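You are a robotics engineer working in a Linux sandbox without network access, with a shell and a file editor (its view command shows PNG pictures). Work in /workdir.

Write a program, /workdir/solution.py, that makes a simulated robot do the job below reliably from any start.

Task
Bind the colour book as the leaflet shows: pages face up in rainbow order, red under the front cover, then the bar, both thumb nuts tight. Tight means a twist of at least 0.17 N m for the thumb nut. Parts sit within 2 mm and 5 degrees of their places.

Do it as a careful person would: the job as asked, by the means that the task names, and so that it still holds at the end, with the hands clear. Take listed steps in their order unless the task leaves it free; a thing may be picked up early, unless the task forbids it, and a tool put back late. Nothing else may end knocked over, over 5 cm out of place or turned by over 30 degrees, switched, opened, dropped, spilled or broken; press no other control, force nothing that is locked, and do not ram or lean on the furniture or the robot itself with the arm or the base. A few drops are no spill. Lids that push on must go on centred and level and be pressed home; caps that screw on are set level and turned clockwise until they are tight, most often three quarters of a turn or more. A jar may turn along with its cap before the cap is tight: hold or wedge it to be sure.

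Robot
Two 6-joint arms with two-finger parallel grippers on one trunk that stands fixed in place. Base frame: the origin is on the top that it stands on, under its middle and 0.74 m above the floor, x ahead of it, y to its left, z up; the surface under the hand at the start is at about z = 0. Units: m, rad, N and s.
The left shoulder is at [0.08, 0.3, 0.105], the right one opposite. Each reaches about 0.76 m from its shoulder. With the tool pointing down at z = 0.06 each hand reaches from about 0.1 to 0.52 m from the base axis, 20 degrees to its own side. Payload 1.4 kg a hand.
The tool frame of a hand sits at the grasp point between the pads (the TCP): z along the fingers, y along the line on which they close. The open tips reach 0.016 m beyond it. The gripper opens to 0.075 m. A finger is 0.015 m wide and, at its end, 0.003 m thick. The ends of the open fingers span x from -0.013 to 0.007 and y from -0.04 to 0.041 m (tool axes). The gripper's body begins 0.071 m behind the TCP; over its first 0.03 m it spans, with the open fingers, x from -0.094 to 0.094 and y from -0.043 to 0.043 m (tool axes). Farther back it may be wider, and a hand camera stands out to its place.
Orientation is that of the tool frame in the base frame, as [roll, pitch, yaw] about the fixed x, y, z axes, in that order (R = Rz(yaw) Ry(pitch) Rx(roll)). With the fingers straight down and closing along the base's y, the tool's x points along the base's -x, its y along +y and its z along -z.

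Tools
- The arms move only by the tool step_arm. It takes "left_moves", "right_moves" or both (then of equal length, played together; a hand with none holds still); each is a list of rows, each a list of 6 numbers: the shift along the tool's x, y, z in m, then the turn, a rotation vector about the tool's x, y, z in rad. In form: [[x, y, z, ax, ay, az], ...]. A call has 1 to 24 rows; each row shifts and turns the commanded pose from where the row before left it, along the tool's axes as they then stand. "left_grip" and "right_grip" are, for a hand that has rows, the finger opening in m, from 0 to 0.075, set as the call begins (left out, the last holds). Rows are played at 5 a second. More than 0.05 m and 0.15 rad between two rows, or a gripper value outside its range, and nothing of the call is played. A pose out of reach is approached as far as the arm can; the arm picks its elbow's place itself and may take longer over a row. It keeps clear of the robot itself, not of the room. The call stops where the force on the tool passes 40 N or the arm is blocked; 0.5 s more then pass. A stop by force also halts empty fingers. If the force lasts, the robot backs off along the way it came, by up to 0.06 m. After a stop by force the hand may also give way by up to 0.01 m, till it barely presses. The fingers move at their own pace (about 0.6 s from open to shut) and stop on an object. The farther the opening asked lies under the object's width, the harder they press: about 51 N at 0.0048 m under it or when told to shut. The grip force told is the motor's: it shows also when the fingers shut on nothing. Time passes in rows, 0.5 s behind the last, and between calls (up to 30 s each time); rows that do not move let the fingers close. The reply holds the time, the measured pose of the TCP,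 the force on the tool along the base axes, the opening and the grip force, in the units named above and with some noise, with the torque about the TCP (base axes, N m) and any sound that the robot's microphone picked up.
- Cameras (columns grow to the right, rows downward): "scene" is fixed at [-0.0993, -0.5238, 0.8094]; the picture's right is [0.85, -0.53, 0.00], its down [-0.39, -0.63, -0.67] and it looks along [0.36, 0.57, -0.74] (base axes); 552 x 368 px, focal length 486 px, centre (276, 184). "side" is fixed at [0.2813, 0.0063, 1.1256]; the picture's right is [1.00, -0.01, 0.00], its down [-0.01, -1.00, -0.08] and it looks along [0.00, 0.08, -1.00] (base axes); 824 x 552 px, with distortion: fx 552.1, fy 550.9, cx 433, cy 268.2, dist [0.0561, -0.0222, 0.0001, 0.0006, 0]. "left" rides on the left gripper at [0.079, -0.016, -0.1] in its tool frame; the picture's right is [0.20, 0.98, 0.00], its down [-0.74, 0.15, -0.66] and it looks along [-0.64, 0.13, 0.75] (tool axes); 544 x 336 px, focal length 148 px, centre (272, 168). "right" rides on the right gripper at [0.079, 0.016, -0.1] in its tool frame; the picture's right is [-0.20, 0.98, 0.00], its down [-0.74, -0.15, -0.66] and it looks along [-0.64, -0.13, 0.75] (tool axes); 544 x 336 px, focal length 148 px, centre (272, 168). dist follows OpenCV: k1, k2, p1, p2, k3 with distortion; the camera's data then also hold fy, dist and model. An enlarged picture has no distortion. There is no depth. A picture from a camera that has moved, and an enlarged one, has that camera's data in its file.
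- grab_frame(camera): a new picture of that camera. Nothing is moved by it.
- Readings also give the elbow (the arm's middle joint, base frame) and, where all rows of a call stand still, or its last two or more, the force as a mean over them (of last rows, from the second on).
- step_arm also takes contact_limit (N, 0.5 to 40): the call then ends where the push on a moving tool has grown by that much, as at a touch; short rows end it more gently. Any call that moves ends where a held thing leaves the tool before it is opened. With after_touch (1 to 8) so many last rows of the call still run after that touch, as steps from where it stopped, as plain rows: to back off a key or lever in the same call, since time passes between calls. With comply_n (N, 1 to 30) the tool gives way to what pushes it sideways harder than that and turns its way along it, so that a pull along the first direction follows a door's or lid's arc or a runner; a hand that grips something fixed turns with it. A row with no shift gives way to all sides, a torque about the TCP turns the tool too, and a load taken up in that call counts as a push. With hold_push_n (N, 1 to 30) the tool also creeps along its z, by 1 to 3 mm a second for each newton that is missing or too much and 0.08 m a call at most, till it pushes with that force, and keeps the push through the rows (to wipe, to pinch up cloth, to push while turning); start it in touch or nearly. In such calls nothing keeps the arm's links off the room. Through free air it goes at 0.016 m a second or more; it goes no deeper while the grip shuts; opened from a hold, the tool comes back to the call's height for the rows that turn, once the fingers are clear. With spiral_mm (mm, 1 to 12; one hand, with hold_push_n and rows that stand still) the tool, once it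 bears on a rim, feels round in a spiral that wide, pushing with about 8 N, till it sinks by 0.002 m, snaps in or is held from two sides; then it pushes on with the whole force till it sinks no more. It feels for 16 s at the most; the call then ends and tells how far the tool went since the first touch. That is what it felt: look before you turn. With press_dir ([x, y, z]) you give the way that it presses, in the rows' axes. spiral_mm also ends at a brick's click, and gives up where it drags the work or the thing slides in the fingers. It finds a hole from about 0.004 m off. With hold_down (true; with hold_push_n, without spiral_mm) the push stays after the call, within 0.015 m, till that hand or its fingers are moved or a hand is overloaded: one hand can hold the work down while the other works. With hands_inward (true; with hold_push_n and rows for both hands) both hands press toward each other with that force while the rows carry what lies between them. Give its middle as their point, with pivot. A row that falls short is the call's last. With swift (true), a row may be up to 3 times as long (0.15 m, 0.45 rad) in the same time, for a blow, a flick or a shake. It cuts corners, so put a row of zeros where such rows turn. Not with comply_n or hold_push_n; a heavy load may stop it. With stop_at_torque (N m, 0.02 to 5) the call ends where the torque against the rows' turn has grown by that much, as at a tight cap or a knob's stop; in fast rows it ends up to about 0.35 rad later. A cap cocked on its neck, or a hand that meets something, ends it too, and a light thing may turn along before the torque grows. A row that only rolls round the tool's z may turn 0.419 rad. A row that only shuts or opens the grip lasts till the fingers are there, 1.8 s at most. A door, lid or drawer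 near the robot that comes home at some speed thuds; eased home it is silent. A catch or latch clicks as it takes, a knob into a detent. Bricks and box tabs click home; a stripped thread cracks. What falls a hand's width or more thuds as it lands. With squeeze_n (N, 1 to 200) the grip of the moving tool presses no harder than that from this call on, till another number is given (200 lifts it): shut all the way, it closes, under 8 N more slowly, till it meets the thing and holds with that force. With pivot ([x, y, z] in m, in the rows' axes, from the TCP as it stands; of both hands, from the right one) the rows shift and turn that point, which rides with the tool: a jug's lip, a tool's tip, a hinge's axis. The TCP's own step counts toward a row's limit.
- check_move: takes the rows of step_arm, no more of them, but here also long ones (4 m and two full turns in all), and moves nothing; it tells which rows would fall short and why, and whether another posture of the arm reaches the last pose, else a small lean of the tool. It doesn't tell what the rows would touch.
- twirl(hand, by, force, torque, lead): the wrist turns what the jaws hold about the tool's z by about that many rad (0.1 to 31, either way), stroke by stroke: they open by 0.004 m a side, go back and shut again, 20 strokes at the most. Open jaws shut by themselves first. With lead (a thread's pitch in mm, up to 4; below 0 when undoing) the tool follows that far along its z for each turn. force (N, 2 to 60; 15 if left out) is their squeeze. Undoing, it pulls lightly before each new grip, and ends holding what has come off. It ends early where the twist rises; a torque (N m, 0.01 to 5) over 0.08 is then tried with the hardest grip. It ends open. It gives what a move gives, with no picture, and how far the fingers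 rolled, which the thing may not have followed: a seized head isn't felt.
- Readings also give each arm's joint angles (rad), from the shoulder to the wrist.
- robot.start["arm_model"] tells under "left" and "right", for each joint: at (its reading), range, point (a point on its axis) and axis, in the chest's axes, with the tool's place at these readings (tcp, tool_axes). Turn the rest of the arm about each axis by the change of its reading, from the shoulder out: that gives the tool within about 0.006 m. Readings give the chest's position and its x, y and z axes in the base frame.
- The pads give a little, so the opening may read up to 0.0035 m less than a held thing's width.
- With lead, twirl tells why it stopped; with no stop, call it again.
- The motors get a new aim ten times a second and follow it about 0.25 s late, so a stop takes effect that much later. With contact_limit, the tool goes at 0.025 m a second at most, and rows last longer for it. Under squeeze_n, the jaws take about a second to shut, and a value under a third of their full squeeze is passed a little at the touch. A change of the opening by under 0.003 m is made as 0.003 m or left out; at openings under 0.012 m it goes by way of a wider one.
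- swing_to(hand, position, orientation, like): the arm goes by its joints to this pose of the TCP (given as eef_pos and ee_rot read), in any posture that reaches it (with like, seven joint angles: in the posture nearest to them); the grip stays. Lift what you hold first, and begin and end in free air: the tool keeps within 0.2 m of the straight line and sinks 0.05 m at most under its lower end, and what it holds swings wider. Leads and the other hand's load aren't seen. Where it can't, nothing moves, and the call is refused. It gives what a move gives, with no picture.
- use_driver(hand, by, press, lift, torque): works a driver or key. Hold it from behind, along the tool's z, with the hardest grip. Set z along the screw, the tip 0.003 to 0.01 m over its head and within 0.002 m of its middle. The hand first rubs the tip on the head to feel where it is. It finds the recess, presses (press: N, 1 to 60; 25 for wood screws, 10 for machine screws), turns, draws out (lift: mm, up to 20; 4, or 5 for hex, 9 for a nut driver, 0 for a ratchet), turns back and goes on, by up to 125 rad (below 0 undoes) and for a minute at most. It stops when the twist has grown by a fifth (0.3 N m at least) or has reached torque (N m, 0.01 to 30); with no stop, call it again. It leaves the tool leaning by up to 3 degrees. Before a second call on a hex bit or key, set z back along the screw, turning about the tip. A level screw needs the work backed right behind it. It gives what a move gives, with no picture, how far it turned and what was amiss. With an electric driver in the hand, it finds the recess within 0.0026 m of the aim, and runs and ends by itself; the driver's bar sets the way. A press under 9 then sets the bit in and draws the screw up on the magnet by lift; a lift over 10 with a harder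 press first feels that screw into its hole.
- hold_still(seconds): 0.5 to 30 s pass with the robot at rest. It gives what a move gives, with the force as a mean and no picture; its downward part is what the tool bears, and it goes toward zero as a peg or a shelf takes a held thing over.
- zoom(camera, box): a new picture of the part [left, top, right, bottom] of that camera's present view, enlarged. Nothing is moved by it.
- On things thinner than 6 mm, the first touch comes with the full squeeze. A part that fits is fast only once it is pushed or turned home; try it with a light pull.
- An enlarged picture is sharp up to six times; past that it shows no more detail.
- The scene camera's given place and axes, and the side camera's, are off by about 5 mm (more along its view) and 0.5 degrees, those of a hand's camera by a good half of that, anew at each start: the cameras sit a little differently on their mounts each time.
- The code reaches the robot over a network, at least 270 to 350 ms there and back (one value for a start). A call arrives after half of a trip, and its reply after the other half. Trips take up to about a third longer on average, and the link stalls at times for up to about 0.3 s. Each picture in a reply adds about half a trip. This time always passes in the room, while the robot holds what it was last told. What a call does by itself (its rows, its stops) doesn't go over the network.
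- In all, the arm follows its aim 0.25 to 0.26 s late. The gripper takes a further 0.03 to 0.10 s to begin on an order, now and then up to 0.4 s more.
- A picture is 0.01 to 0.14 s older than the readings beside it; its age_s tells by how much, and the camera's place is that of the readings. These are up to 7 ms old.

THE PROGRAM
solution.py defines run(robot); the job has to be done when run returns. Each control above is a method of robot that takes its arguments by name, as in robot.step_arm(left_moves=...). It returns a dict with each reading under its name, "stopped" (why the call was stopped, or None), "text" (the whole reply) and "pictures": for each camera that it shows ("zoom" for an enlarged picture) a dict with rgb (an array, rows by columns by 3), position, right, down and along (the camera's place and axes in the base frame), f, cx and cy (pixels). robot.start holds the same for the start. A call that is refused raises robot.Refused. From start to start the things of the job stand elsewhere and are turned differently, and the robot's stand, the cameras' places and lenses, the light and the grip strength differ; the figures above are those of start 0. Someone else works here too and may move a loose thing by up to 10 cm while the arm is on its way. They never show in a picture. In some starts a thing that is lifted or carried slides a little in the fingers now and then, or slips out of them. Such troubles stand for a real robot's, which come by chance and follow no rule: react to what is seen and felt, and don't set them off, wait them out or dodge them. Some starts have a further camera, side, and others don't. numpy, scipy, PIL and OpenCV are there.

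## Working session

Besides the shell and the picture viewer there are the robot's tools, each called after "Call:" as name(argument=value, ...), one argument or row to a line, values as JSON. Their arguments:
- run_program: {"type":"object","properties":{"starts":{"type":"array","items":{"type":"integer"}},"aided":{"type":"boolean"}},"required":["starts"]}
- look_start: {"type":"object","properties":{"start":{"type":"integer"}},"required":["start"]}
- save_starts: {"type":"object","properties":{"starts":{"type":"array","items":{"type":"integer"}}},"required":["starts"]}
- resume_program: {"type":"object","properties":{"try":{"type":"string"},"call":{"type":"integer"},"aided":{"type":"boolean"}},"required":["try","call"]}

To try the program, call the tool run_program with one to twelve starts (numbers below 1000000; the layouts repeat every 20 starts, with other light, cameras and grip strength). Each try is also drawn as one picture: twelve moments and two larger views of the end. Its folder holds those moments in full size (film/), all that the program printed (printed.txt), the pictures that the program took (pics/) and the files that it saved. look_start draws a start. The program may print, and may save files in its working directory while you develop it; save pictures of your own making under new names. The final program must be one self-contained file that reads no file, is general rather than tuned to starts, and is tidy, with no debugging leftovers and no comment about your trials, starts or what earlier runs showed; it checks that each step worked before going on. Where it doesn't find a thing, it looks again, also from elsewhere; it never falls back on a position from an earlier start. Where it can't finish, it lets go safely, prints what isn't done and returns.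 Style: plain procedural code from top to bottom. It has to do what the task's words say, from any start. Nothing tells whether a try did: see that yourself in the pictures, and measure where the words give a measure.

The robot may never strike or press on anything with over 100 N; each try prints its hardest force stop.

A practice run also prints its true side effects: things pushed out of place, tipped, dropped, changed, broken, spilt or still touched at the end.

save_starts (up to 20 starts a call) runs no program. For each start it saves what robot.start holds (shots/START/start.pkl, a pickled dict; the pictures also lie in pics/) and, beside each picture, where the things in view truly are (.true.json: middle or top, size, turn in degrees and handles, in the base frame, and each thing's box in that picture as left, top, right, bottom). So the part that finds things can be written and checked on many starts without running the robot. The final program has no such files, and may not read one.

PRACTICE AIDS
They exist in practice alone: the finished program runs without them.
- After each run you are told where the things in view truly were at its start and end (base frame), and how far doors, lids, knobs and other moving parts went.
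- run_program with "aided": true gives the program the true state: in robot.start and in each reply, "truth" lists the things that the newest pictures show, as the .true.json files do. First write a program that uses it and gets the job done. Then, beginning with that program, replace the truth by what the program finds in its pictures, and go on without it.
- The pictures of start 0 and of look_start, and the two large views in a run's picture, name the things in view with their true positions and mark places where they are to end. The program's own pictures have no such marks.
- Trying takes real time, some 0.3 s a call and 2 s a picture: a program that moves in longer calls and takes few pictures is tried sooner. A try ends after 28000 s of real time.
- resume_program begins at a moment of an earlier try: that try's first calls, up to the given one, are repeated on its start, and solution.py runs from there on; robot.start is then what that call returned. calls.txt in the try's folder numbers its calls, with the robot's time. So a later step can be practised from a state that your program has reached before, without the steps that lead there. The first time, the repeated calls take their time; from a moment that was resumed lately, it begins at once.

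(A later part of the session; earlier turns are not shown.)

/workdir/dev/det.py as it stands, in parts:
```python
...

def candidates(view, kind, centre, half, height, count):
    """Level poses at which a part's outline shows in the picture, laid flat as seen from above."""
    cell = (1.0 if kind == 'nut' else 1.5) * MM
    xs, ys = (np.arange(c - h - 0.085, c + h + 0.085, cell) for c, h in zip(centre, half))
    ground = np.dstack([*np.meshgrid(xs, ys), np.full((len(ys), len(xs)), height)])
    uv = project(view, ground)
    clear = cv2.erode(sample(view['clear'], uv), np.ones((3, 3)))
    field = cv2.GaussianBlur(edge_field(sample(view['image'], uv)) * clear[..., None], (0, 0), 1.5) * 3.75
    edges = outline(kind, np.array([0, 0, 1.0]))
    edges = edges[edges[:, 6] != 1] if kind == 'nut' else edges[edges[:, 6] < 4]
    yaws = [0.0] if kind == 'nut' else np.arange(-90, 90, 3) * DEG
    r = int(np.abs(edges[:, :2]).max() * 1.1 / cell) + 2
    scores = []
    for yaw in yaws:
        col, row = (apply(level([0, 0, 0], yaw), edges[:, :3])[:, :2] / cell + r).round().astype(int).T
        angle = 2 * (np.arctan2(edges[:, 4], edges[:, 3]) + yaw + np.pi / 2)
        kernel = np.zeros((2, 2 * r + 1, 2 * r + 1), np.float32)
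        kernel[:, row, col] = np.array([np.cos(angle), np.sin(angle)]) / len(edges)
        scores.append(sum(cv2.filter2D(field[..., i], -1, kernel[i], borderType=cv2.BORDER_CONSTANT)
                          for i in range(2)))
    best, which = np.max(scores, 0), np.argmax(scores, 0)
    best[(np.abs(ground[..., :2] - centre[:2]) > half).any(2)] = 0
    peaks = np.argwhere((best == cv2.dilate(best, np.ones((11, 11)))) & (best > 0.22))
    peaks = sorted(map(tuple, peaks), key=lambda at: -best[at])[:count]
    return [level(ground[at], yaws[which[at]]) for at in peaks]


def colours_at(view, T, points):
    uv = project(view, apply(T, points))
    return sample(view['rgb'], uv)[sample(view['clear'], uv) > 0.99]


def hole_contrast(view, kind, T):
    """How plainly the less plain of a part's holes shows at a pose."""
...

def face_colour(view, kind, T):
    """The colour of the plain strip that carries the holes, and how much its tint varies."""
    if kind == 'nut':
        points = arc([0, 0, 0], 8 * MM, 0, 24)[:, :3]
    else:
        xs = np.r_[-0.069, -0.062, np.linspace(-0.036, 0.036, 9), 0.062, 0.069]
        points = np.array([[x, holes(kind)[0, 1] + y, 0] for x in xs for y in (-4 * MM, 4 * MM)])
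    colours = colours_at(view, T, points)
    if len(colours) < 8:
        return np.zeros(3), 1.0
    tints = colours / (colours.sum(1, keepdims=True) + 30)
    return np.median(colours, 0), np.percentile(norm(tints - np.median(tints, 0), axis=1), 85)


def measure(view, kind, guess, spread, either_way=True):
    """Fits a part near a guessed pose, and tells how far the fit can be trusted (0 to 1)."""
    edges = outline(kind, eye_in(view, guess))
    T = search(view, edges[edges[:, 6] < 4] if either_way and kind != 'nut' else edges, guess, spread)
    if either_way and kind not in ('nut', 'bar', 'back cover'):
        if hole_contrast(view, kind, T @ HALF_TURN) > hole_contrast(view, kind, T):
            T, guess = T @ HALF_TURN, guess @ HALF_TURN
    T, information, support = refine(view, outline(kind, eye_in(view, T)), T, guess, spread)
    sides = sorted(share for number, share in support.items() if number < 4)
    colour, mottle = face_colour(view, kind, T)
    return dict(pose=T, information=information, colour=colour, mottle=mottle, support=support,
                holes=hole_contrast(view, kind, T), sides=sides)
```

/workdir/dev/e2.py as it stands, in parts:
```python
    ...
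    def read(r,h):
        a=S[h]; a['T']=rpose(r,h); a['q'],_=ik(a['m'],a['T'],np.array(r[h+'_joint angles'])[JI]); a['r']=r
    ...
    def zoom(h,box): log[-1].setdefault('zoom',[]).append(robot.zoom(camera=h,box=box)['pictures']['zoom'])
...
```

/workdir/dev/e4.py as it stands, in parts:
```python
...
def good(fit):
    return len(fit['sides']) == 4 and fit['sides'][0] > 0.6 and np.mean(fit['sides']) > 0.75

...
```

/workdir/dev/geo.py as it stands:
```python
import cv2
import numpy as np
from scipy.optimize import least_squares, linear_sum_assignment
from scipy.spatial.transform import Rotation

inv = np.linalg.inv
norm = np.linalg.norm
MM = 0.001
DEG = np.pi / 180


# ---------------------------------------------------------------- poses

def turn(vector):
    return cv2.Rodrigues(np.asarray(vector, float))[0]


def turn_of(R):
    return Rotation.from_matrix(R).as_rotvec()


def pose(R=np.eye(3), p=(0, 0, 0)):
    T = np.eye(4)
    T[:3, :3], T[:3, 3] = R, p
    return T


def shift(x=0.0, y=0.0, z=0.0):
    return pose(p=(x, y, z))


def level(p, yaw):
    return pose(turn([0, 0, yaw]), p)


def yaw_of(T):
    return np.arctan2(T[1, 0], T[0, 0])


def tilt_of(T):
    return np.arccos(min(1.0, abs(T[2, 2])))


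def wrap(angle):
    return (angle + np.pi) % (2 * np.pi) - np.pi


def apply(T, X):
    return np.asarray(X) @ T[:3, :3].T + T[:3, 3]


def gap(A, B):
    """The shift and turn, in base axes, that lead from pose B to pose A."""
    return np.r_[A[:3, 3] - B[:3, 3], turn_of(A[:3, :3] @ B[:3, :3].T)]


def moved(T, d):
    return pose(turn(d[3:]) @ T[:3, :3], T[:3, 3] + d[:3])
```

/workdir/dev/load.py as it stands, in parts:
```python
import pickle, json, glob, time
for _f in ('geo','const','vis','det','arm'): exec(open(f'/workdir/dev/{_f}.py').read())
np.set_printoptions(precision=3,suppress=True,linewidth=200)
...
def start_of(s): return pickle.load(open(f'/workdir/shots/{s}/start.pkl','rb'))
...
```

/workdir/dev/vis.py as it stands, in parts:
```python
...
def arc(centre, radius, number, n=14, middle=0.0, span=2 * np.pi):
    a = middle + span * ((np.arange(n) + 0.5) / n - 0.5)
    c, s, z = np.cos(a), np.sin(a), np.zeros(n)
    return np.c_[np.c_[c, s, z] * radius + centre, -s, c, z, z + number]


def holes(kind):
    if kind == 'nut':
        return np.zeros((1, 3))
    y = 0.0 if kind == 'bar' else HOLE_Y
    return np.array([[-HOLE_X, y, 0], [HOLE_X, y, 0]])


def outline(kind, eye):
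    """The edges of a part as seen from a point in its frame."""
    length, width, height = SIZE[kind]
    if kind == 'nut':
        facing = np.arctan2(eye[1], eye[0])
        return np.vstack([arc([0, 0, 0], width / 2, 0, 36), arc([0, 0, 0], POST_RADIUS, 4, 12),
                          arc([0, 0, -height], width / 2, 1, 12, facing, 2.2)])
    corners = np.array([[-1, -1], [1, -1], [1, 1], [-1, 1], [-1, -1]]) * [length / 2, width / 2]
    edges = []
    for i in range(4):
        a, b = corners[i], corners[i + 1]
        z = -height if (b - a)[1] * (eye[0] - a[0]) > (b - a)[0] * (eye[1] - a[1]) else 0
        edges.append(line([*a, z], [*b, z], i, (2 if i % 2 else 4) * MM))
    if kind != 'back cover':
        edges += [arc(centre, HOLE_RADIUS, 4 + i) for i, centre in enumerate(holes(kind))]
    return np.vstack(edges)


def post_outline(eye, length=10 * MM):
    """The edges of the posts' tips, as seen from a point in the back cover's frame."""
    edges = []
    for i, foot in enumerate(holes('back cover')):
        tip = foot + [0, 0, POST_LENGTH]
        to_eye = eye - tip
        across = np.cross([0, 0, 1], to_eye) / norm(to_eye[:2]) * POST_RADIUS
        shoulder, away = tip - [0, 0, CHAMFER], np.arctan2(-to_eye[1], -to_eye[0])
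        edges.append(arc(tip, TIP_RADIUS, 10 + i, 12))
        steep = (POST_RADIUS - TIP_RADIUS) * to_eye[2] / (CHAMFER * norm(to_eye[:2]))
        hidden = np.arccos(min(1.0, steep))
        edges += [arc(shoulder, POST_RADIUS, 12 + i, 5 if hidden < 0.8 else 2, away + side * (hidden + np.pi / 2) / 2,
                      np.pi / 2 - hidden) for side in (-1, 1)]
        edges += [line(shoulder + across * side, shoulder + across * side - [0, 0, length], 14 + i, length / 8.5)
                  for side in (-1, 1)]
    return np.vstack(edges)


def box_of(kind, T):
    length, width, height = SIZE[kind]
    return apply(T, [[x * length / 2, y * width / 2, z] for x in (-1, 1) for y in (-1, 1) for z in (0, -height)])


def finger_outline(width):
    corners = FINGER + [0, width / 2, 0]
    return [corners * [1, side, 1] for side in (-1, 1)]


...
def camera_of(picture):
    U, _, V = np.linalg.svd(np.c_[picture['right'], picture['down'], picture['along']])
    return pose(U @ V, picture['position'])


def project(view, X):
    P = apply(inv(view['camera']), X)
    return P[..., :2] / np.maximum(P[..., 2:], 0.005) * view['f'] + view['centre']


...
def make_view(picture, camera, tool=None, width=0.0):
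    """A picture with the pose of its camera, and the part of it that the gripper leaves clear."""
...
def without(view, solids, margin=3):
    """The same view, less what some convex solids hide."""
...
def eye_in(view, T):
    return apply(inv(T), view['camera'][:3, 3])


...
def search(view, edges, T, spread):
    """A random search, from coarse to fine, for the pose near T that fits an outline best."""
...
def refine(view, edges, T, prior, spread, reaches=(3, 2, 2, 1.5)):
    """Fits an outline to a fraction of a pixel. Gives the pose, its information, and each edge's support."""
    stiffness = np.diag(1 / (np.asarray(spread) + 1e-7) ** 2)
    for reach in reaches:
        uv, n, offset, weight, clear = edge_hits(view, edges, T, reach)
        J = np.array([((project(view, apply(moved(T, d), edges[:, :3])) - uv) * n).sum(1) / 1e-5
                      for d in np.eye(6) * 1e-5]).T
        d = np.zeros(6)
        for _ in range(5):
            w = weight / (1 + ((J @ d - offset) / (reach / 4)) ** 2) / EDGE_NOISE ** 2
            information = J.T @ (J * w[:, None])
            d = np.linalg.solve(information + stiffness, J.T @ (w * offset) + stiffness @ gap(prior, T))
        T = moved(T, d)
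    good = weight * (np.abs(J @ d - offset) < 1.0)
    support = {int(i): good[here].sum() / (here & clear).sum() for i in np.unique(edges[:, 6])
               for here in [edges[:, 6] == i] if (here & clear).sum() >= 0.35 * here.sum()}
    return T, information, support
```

View /tmp/a.png

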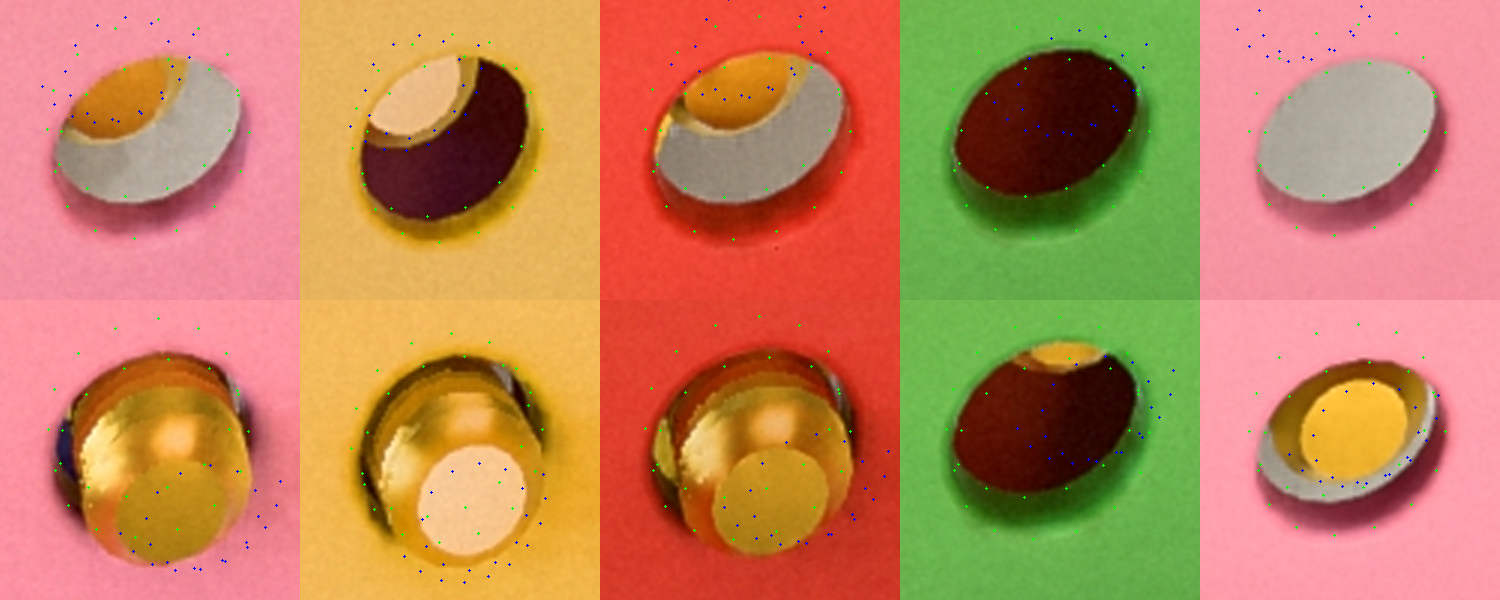

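```bash
cd /workdir; cat > dev/const.py <<'E'
E
python3 - <<'E'
s=open('/workdir/dev/geo.py').read()
i=s.index('# ---------------------------------------------------------------- poses')
open('/workdir/dev/geo.py','w').write('\n\n'+s[i:].rstrip()+'\n')
E
cat > dev/const.py <<'E'
"""Binds the colour book: threads the pages, the front cover and the bar on the posts, and tightens both nuts.

Each hand's camera finds the parts by their outlines, and the same sightings calibrate the arms.
Units are m, rad, N and s. Poses are 4 x 4 matrices in the base frame.
"""
import cv2
import numpy as np
from scipy.optimize import linear_sum_assignment
from scipy.spatial.transform import Rotation

inv = np.linalg.inv
norm = np.linalg.norm
MM = 0.001
DEG = np.pi / 180

# The kit. The layers are listed from the back cover up, as the leaflet shows them.
LAYERS = ['pink page', 'purple page', 'blue page', 'green page', 'yellow page', 'orange page', 'red page',
          'front cover', 'bar']
NUTS = ['first nut', 'second nut']
HUE_AND_SATURATION = {'pink page': (-20, 0.42), 'purple page': (-80, 0.58), 'blue page': (-143, 0.68),
                      'green page': (110, 0.58), 'yellow page': (41, 0.68), 'orange page': (24, 0.78),
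                      'red page': (5, 0.85), 'front cover': (36, 0.25)}
SIZE = {'page': (0.150, 0.054, 0.003), 'front cover': (0.150, 0.054, 0.004), 'back cover': (0.150, 0.054, 0.005),
        'bar': (0.150, 0.018, 0.008), 'nut': (0.0246, 0.0246, 0.012)}
LAID_OUT_ON = {'page': 0.014, 'front cover': 0.014, 'back cover': 0.0, 'bar': 0.006, 'nut': 0.006}
HOLE_X, HOLE_Y, HOLE_RADIUS, BORE_RADIUS = 0.048, 0.018, 0.0035, 0.0032
POST_RADIUS, POST_LENGTH, THREAD_LENGTH, TIP_RADIUS, CHAMFER = 0.00295, 0.043, 0.014, 0.002, 0.0015

# The robot. A finger's outline is given from its inner face, in tool axes.
JOINTS = [0, 1, 3, 4, 5, 6]
FRICTION = np.array([[-6.5, -23, -21, -21, -18, -19], [6, 19, 16, 19, 18, 18]]) / 1000
ERROR_MEAN = np.r_[np.zeros(6), -0.003, -0.001, 0, -0.001, -0.002, -0.0015, np.zeros(12)]
ERROR_SPREAD = np.r_[[0.025] * 5, 0.05, 0.002, 0.001, 0.0005, 0.001, 0.002, 0.001, [6 * MM] * 3, 0.01, 0.025, 0.025,
                     [0.5 * MM] * 3, [0.006] * 3]
FINGER = MM * np.array([[6.1, 25.1, -55.3], [5.8, 7.7, -13.3], [5.7, 2.9, 13.6], [6.0, 0.5, 15.7],
                        [-6.4, 0.0, 13.4], [-60.6, 2.4, -48.0]])
FINGER_EDGES = [(12, 0.3, 0.95), (14, 0.0, 1.0), (1, 0.5, 0.5), (3, 0.2, 0.8), (14, 0.02, 0.6)]
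PALM = np.array([[x, y, z] for x, z in ((-0.08, -0.056), (0.02, -0.064), (0.02, -0.12), (-0.08, -0.12))
                 for y in (-0.06, 0.06)])
OPEN, SQUEEZE, TRAVEL_HEIGHT, RUN_UP = 0.075, 35, 0.08, 0.02

# Places to look from, for the left arm: distance from its shoulder, bearing and the tool's heading in degrees.
VIEWPOINTS = [(0.27, 0, 0), (0.30, 35, 10), (0.18, 5, 35), (0.21, -35, -50), (0.32, -35, 0), (0.33, -42, -85),
              (0.30, -62, -55), (0.17, -45, -30), (0.34, -10, 40), (0.34, 15, -40), (0.21, 55, 55), (0.35, 45, 90)]
SURVEYED = 6

# Pictures. Spreads tell how far a guessed pose may be off, as shifts and turns.
OPPONENT = np.array([[0.2, 0.7, 0.4], [0.2, -0.7, 0.4], [0.2, 0, -0.8]], np.float32)
FAINT_EDGE, EDGE_NOISE = 2.5, 0.8
ROUGH = np.array([6 * MM, 6 * MM, 7 * MM, 0.05, 0.05, 0.06])
NEAR = np.array([3 * MM, 3 * MM, 2 * MM, 0.03, 0.03, 0.03])
HALF_TURN = np.diag([-1.0, -1.0, 1.0, 1.0])
E
python3 - <<'E'
s=open('/workdir/dev/vis.py').read()
s=s.replace("arc([0, 0, 0], POST_RADIUS, 4, 12)","arc([0, 0, 0], BORE_RADIUS, 4, 12)")
s=s.replace('''def holes(kind):''','''def kind_of(name):
    return name if name in SIZE else name.split()[-1]


def holes(kind):''')
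s=s.replace("def post_outline(eye, length=10 * MM):","def post_outline(eye, length=8 * MM):")
s=s.replace('''    good = weight * (np.abs(J @ d - offset) < 1.0)
    support = {int(i): good[here].sum() / (here & clear).sum() for i in np.unique(edges[:, 6])
               for here in [edges[:, 6] == i] if (here & clear).sum() >= 0.35 * here.sum()}
    return T, information, support
''','''    return dict(pose=T, information=information, numbers=edges[:, 6], clear=clear,
                hits=weight * (np.abs(J @ d - offset) < 1.0))


def support(fit, *numbers, least=5):
    """The share of some edges that was found, of what was in view; None if too little was in view."""
    chosen = np.isin(fit['numbers'], numbers) & fit['clear']
    return float(fit['hits'][chosen].mean()) if chosen.sum() >= least else None
''')
s=s.replace("Fits an outline to a fraction of a pixel. Gives the pose, its information, and each edge's support.","Fits an outline to a fraction of a pixel.")
s=s.replace('''def box_of(kind, T):
    length, width, height = SIZE[kind]
    return apply(T, [[x * length / 2, y * width / 2, z] for x in (-1, 1) for y in (-1, 1) for z in (0, -height)])
''','''def solid_of(kind, T):
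    length, width, height = SIZE[kind]
    if kind == 'nut':
        rim = arc([0, 0, 0], width / 2, 0, 16)[:, :2]
    else:
        rim = [(x * length / 2, y * width / 2) for x in (-1, 1) for y in (-1, 1)]
    return apply(T, [[x, y, z] for x, y in rim for z in (0, -height)])
''')
open('/workdir/dev/vis.py','w').write(s)

s=open('/workdir/dev/det.py').read()
s=s[:s.index('def face_colour')]
s=s.replace("def candidates(view, kind, centre, half, height, count):","def candidates(view, kind, count):")
s=s.replace('''    xs, ys = (np.arange(c - h - 0.085, c + h + 0.085, cell) for c, h in zip(centre, half))
    ground = np.dstack([*np.meshgrid(xs, ys), np.full((len(ys), len(xs)), height)])
''','''    centre = view['camera'][:2, 3] + 0.13 * view['camera'][:2, 2]
    xs, ys = (np.arange(c - 0.26, c + 0.26, cell) for c in centre)
    ground = np.dstack([*np.meshgrid(xs, ys), np.full((len(ys), len(xs)), height)])
''').replace("def candidates(view, kind, count):","def candidates(view, kind, height, count):")
s=s.replace("    best[(np.abs(ground[..., :2] - centre[:2]) > half).any(2)] = 0\n","")
s+='''def face_colour(view, kind, T):
    """Hue in degrees, saturation and brightness of the plain strip that carries the holes."""
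    if kind == 'nut':
        points = arc([0, 0, 0], 8 * MM, 0, 24)[:, :3]
    else:
        xs = np.r_[-0.069, -0.062, np.linspace(-0.036, 0.036, 9), 0.062, 0.069]
        points = np.array([[x, holes(kind)[0, 1] + y, 0] for x in xs for y in (-4 * MM, 4 * MM)])
    colours = colours_at(view, T, points)
    colour = np.median(colours, 0) if len(colours) else np.zeros(3)
    return cv2.cvtColor(colour.reshape(1, 1, 3).astype(np.float32) / 255, cv2.COLOR_RGB2HSV)[0, 0]


def colour_gap(colour, name):
    hue, saturation = HUE_AND_SATURATION[name]
    return np.hypot(wrap((colour[0] - hue) * DEG) / (30 * DEG) * (colour[1] + saturation), (colour[1] - saturation) * 3)


def measure(view, kind, guess, spread):
    """Fits a part near a guessed pose. A page is turned end for end if its holes show on the other side."""
    spread = spread * [1, 1, 1, 1, 1, kind != 'nut']
    edges = outline(kind, eye_in(view, guess))
    T = search(view, edges if kind in ('nut', 'bar') else edges[edges[:, 6] < 4], guess, spread)
    if kind in ('page', 'front cover') and hole_contrast(view, kind, T @ HALF_TURN) > hole_contrast(view, kind, T) + 0.08:
        T, guess = T @ HALF_TURN, guess @ HALF_TURN
    fit = refine(view, outline(kind, eye_in(view, T)), T, guess, spread)
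    sides = [support(fit, i, least=8) for i in range(2 if kind == 'nut' else 4)]
    return dict(fit, kind=kind, view=view, sides=sorted(side for side in sides if side is not None),
                holes=hole_contrast(view, kind, fit['pose']), colour=face_colour(view, kind, fit['pose']))


def sound(fit, least=0.5, mean=0.75):
    """Whether enough of a part's outline was found to rely on the fit."""
    sides = fit['sides']
    return len(sides) >= (2 if fit['kind'] == 'nut' else 3) and sides[0] >= least and np.mean(sides) >= mean


def measure_posts(view, book, spread, which=(0, 1)):
    """Fits the posts' tips near a guessed pose of the back cover. Tells for each post how much of it was found."""
    edges = post_outline(eye_in(view, book))
    edges = edges[np.isin(edges[:, 6] % 2, which)]
    fit = refine(view, edges, search(view, edges, book, spread), book, spread)
    return dict(fit, found=[support(fit, 10 + i, 12 + i, 14 + i) or 0.0 for i in (0, 1)])
'''
open('/workdir/dev/det.py','w').write(s)
E
cat > dev/arm.py <<'E'


# ---------------------------------------------------------------- the arms
# An arm's errors are its joints' offsets, their play, a shift and turn of its base, and one of its camera.
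# 'way' tells for each joint which way it last moved, since both play and friction depend on that.

def make_arm(robot, hand):
    start = robot.start
    model, chest = start['arm_model'][hand], np.array(start['chest position'])
    axes = np.array(model['axis'])[JOINTS]
    U, _, V = np.linalg.svd(np.array(model['tool_axes']).T)
    arm = dict(robot=robot, hand=hand, side=1 if hand == 'left' else -1, zero=np.array(model['at'])[JOINTS],
               axes=axes / norm(axes, axis=1)[:, None], points=np.array(model['point'])[JOINTS] + chest,
               limits=np.array(model['range'])[JOINTS].T, tip=pose(U @ V, model['tcp'] + chest),
               errors=ERROR_MEAN.copy(), way=np.zeros(6), lag=FRICTION.copy(), sightings=[], marks=[], load=None)
    take_reading(arm, start)
    lose_aim(arm)
    arm['given mount'] = arm['mount'] = inv(arm['read']) @ camera_of(start['pictures'][hand])
    return arm


def forward(arm, q):
    """The tool's pose at these joint angles, and its Jacobian."""
    T, axes, points = np.eye(4), [], []
    for axis, point, angle in zip(arm['axes'], arm['points'], q - arm['zero']):
        axes.append(T[:3, :3] @ axis)
        points.append(apply(T, point))
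        R = turn(axis * angle)
        T = T @ pose(R, point - R @ point)
    T = T @ arm['tip']
    return T, np.c_[np.cross(axes, T[:3, 3] - points), axes].T


def inverse(arm, T, q):
    """The joint angles near q for a pose, or None."""
    for _ in range(25):
        here, J = forward(arm, q)
        miss = gap(T, here)
        if np.abs(miss).max() < 1e-6:
            return q
        step = np.linalg.solve(J.T @ J + 1e-6 * np.eye(6), J.T @ miss)
        q = q + step * min(1, 0.4 / np.abs(step).max())
    return None


def tool_of(arm, q=None, way=0):
    """Where the tool truly is, now or at other joint readings."""
    q, way = (arm['q'], arm['way']) if q is None else (q, way)
    offset, play, base, _ = arm['errors'].reshape(4, 6)
    return moved(np.eye(4), base) @ forward(arm, q + offset + play * way)[0]


def slack(arm, q):
    return -1.0 if q is None else min((q - arm['limits'][0]).min(), (arm['limits'][1] - q).min())


def joints_for(arm, T, near=None):
    """The joint readings, play aside, that truly bring the tool to a pose; None if it is out of reach."""
    if near is None:
        near, bearing = arm['zero'].copy(), bearing_of(arm, T)
        near[[0, 5]] = np.array([bearing, wrap(yaw_of(T @ HALF_TURN) - bearing)]) * np.sign(arm['axes'][[0, 5], 2])
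    offset, _, base, _ = arm['errors'].reshape(4, 6)
    q = inverse(arm, inv(moved(np.eye(4), base)) @ T, near + offset)
    return None if q is None or slack(arm, q - offset) < 0.03 else q - offset


def bearing_of(arm, T):
    x, y, _ = T[:3, 3] - arm['points'][0]
    return np.arctan2(y, x)


def room_at(arm, *poses):
    """How far the joints stay from their stops at some poses and at travel height over them."""
    return min(slack(arm, joints_for(arm, P)) for T in poses for P in (T, raised(T)))


def raised(T):
    return shift(z=max(0, TRAVEL_HEIGHT - T[2, 3])) @ T


def pointing_down(lean=0.0):
    """The tool's axes over a level part, its fingers leaning along the part's length."""
    return pose(np.diag([-1.0, 1.0, -1.0]) @ turn([0, -lean, 0]))


def take_reading(arm, reply):
    hand = arm['hand']
    arm['read'] = pose(Rotation.from_euler('xyz', reply[hand + '_ee_rot']).as_matrix(), reply[hand + '_eef_pos'])
    rough = np.array(reply[hand + '_joint angles'])[JOINTS]
    fine = inverse(arm, arm['read'], rough)
    arm['q'], arm['width'] = rough if fine is None else fine, reply[hand + '_width']


def lose_aim(arm):
    """After a stop the robot's own aim is known only roughly, until it is set anew."""
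    arm['aim'], arm['aims'], arm['aim known'] = arm['read'], arm['q'], False


def set_aim(arm):
    rotation = Rotation.from_matrix(arm['read'][:3, :3]).as_euler('xyz')
    arm['aim'], arm['aims'] = arm['read'], arm['q']
    try:
        take_reading(arm, arm['robot'].swing_to(hand=arm['hand'], position=arm['aim'][:3, 3].tolist(),
                                                orientation=rotation.tolist()))
        arm['aim known'] = True
    except arm['robot'].Refused:
        pass


def command(arm, aims, rest=2, **options):
    """Leads the arm's aim through these joint angles. Tells whether it got through without a stop."""
    rows = []
    for q in aims:
        start, d = arm['aim'], gap(forward(arm, q)[0], arm['aim'])
        n = int(max(norm(d[:3]) / 0.048, norm(d[3:]) / 0.145)) + 1
        for i in range(1, n + 1):
            row = gap(inv(arm['aim']) @ moved(start, d * i / n), np.eye(4)).round(4)
            arm['aim'], arm['aims'] = arm['aim'] @ moved(np.eye(4), row), q
            rows.append(row.tolist())
    rows += [[0.0] * 6] * rest
    for i in range(0, len(rows), 24):
        reply = arm['robot'].step_arm(**{arm['hand'] + '_moves': rows[i:i + 24]}, **options)
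        take_reading(arm, reply)
        if reply['stopped']:
            lose_aim(arm)
            return False
    return True


def lead(arm, way):
    """How far friction holds each joint behind its aim when it moves one way or the other."""
    return arm['lag'].mean(0) + way * (arm['lag'][1] - arm['lag'][0]) / 2


def follow(arm, path, learn=True, **options):
    """Goes along joint angles, aiming ahead of each by as much as friction and play hold that joint back."""
    play, way, run, aims = arm['errors'][6:12], arm['way'], np.zeros(6), []
    anchor = arm['q'] + play * way
    for q in path:
        moving = np.abs(q - anchor) > 0.002
        now = np.where(moving, np.sign(q - anchor), way)
        run = run * (now == way) + moving * np.abs(q - anchor)
        way, anchor = now, np.where(moving, q, anchor)
        aims.append(q - play * way + lead(arm, way * (run > 0)))
    arm['way'] = way
    through = command(arm, aims, **options)
    if learn and through and arm['aim known']:
        joints = np.flatnonzero(run > 0.015)
        sides = (way > 0).astype(int)[joints]
        arm['lag'][sides, joints] += 0.3 * (aims[-1] - arm['q'] - lead(arm, way))[joints].clip(-0.008, 0.008)
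    return through


def straight(arm, q, T, step):
    """The joint angles on a straight line from q to a true pose, as far as the arm reaches."""
    path, here = [q], tool_of(arm, q)
    d = gap(T, here)
    n = max(2, int(max(norm(d[:3]) / step, norm(d[3:]) / 0.13)) + 1)
    for i in range(1, n + 1):
        q = joints_for(arm, moved(here, d * i / n), path[-1])
        path.append(path[-1] if q is None else q)
    return path[1:]


def move(arm, *poses, step=0.02, **options):
    path = [arm['q'] + arm['errors'][6:12] * arm['way']]
    for T in poses:
        path += straight(arm, path[-1], T, step)
    return follow(arm, path[1:], **options)


def rise(arm):
    here = tool_of(arm)
    through = here[2, 3] > TRAVEL_HEIGHT - 0.012 or move(arm, raised(here), rest=1, learn=False)
    if through and not arm['aim known']:
        set_aim(arm)
    return through


def travel(arm, T, *further, **options):
    """Takes the tool over everything on the table to a pose, and then on along straight lines."""
    goal = joints_for(arm, raised(T))
    if goal is None or not rise(arm):
        return False
    start, heights = arm['q'], (tool_of(arm)[2, 3], raised(T)[2, 3])
    n = max(2, int(max(np.abs(goal - start).max() / 0.11, abs(goal - start)[[0, 5]].sum() / 0.18)) + 1)
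    path = []
    for share in np.arange(1, n + 1) / n:
        q = start + share * (goal - start)
        on_way = tool_of(arm, q)
        on_way[2, 3] = np.interp(share, (0, 1), heights)
        levelled = joints_for(arm, on_way, q)
        path.append(q if levelled is None else levelled)
    for pose_after in ((T,) if T[2, 3] < TRAVEL_HEIGHT else ()) + further:
        path += straight(arm, path[-1], pose_after, 0.015)
    return follow(arm, path, **options)


def nudge(arm, change):
    """Turns single joints by a little: each backs off and comes again from the side it came from before."""
    way, goal, chosen = np.where(arm['way'] < 0, -1.0, 1.0), arm['q'] + change, change != 0
    aims = [goal + lead(arm, -way) - way * RUN_UP] * 2
    aims += [goal + lead(arm, way) - way * RUN_UP * share for share in (1, 0.6, 0.25, 0)]
    through = command(arm, [np.where(chosen, q, arm['q'] + lead(arm, 0)) for q in aims])
    arm['way'] = np.where(chosen, way, arm['way'])
    arm['lag'][(way > 0).astype(int)[chosen], chosen] += 0.4 * (goal - arm['q'])[chosen].clip(-0.01, 0.01)
    return through


def grip(arm, width, rest=3, **options):
    return command(arm, [], rest, **{arm['hand'] + '_grip': float(width)}, **options)


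def viewpoint(arm, distance, bearing, heading):
    bearing, heading = arm['side'] * bearing * DEG, arm['side'] * heading * DEG
    x, y = arm['points'][0, :2] + distance * np.array([np.cos(bearing), np.sin(bearing)])
    return level([x, y, 0.12], heading) @ pointing_down(0.1)


def park(arm):
    home = viewpoint(arm, 0.26, 25, 25)
    return norm(gap(tool_of(arm), home)[:3]) < 0.03 or travel(arm, home, rest=0)


# ---------------------------------------------------------------- the hands' cameras

def mount_of(arm):
    return moved(np.eye(4), arm['errors'][18:]) @ arm['mount']


def look(arm, points=None, border=10):
    """A picture from the hand: the whole view, or enlarged round some points."""
    robot, hand = arm['robot'], arm['hand']
    if points is None:
        picture = robot.grab_frame(camera=hand)['pictures'][hand]
    else:
        whole = robot.start['pictures'][hand]
        size = np.array(whole['rgb'].shape[1::-1])
        lens = dict(camera=tool_of(arm) @ mount_of(arm), f=whole['f'], centre=[whole['cx'], whole['cy']])
        uv = project(lens, points).clip(0, size)
        share = np.clip(((np.ptp(uv, axis=0) + 2 * border) / size).max(), 1 / 6, 1)
        corner = np.clip((uv.min(0) + uv.max(0) - share * size) / 2, 0, size * (1 - share))
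        box = np.r_[corner, corner + share * size].round().astype(int).tolist()
        picture = robot.zoom(camera=hand, box=box)['pictures']['zoom']
    q = inverse(arm, camera_of(picture) @ inv(arm['given mount']), arm['q'])
    arm['q'] = arm['q'] if q is None else q
    tool = tool_of(arm)
    return dict(make_view(picture, tool @ mount_of(arm), tool, arm['width']), q=arm['q'], way=arm['way'])


def past_load(arm, view):
    """A view less what the part in the hand hides."""
    load = arm['load']
    return view if load is None else without(view, [solid_of(load['kind'], view['tool'] @ load['pose'])], 2)


def finger_edges(width, eye):
    edges = []
    for corners in finger_outline(width):
        inner_seen = (eye[1] - corners[3, 1]) * corners[3, 1] < 0
        for i, (n, a, b) in enumerate(FINGER_EDGES[:5 if inner_seen else 3]):
            d = corners[i + 1] - corners[i]
            edges += [np.r_[corners[i] + t * d, d / norm(d), 0] for t in np.linspace(a, b, n)]
    return np.array(edges)


def calibrate_mount(arm):
    """Finds from the fingers' outline where the camera sits on the hand."""
    view = look(arm, apply(tool_of(arm), [[0, -0.075, -0.02], [0, 0.075, -0.02], [0, 0, 0.02], [-0.03, 0, -0.02]]), 6)
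    view['clear'][2:-2, 2:-2] = 1
    tool, spread = view['tool'], [3 * MM] * 3 + [0] * 3
    edges = finger_edges(arm['width'], eye_in(view, tool))
    fit = refine(view, edges, search(view, edges, tool, spread), tool, spread)
    if support(fit, 0) < 0.75:
        return False
    arm['mount'] = inv(fit['pose']) @ tool @ arm['mount']
    return True


def carried(a, b):
    """Turns a shift and turn at point a into the same motion at point b."""
    A = np.eye(6)
    A[:3, 3:] = np.cross(np.eye(3), b - a).T
    return A


def calibrate(arm, rounds=5):
    """Finds the arm's errors that make all sightings of level, resting parts agree."""
    n = 24 + 3 * len(arm['marks'])
    for _ in range(rounds):
        stiffness = np.r_[ERROR_SPREAD ** -2, np.ones(n - 24)]
        H, b = np.diag(stiffness), -stiffness * np.r_[arm['errors'] - ERROR_MEAN, np.zeros(n - 24)]
        offset, play, base, _ = arm['errors'].reshape(4, 6)
        for sighting in arm['sightings']:
            q, way, k = sighting['q'], sighting['way'], sighting['mark']
            tool, J, mark = tool_of(arm, q, way), forward(arm, q + offset)[1], arm['marks'][k]['pose']
            A = np.zeros((6, n))
            A[:, :24] = np.c_[J, J * way, carried(np.zeros(3), tool[:3, 3]), np.kron(np.eye(2), tool[:3, :3])]
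            tie = 1 / ((4 * MM) ** 2 * len(arm['sightings']))
            H += tie * A[:3].T @ A[:3]
            b -= tie * A[:3].T @ (tool - forward(arm, q)[0])[:3, 3]
            A = carried(tool[:3, 3], mark[:3, 3]) @ A
            A[[0, 1, 5], 24 + 3 * k + np.arange(3)] = -1
            miss = gap(tool @ mount_of(arm) @ sighting['seen'], mark)
            W = sighting['weight'] / (1 + miss @ sighting['weight'] @ miss / 20)
            H += A.T @ W @ A
            b -= A.T @ W @ miss
        step = np.linalg.solve(H, b)
        arm['errors'] = arm['errors'] + step[:24]
        for mark, (x, y, yaw) in zip(arm['marks'], step[24:].reshape(-1, 3)):
            mark['pose'] = moved(mark['pose'], np.array([x, y, 0, 0, 0, yaw]))


def note_sighting(arm, fit):
    """Keeps a sighting of a part that lies where it was laid out, as a mark for the calibration."""
    kind, T, view = fit['kind'], fit['pose'], fit['view']
    same = [k for k, mark in enumerate(arm['marks']) if mark['kind'] == kind and distance(mark['pose'], T) < 0.022]
    if not same:
        height = LAID_OUT_ON[kind] + SIZE[kind][2]
        arm['marks'].append(dict(kind=kind, pose=level([*T[:2, 3], height], yaw_of(T)), colours=[]))
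    k = same[0] if same else len(arm['marks']) - 1
    arm['marks'][k]['colours'].append(fit['colour'])
    if abs(wrap(yaw_of(T) - yaw_of(arm['marks'][k]['pose']))) > np.pi / 2:
        T = T @ HALF_TURN
    floor = np.diag([0.3 * MM, 0.3 * MM, 0.4 * MM, 0.004, 0.004, 1e3 if kind == 'nut' else 0.001]) ** 2
    arm['sightings'].append(dict(q=view['q'], way=view['way'], mark=k, seen=inv(view['camera']) @ T,
                                 weight=inv(inv(fit['information'] + np.eye(6)) + floor)))
E
cat >> dev/geo.py <<'E'


def distance(A, B):
    return norm((A - B)[:2, 3])


def levelled(T):
    return level(T[:3, 3], yaw_of(T))
E
sed -i 's/levelled = joints_for(arm, on_way, q)/even = joints_for(arm, on_way, q)/; s/path.append(q if levelled is None else levelled)/path.append(q if even is None else even)/; s/def viewpoint(arm, distance, bearing, heading)/def viewpoint(arm, reach, bearing, heading)/; s/+ distance \* np.array(\[np.cos/+ reach * np.array([np.cos/' dev/arm.py
sed -i "s/('geo','const','vis','det','arm')/('const','geo','vis','det','arm')/" dev/load.py
cat > /tmp/t.py <<'E'
exec(open('/workdir/dev/load.py').read())
import types
st=start_of(0)
for h in ('left','right'):
    a=make_arm(types.SimpleNamespace(start=st),h)
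    print([round(room_at(a,viewpoint(a,*v)),2) for v in VIEWPOINTS+[(0.26,25,25)]])
E
python3 /tmp/t.py
```

```text
[np.float64(0.33), np.float64(0.3), np.float64(0.27), np.float64(0.31), np.float64(0.28), np.float64(0.26), np.float64(0.31), np.float64(0.27), np.float64(0.25), np.float64(0.24), np.float64(0.31), np.float64(0.24), np.float64(0.33)]
[np.float64(0.33), np.float64(0.3), np.float64(0.27), np.float64(0.31), np.float64(0.28), np.float64(0.26), np.float64(0.31), np.float64(0.27), np.float64(0.25), np.float64(0.24), np.float64(0.31), np.float64(0.24), np.float64(0.33)]
```

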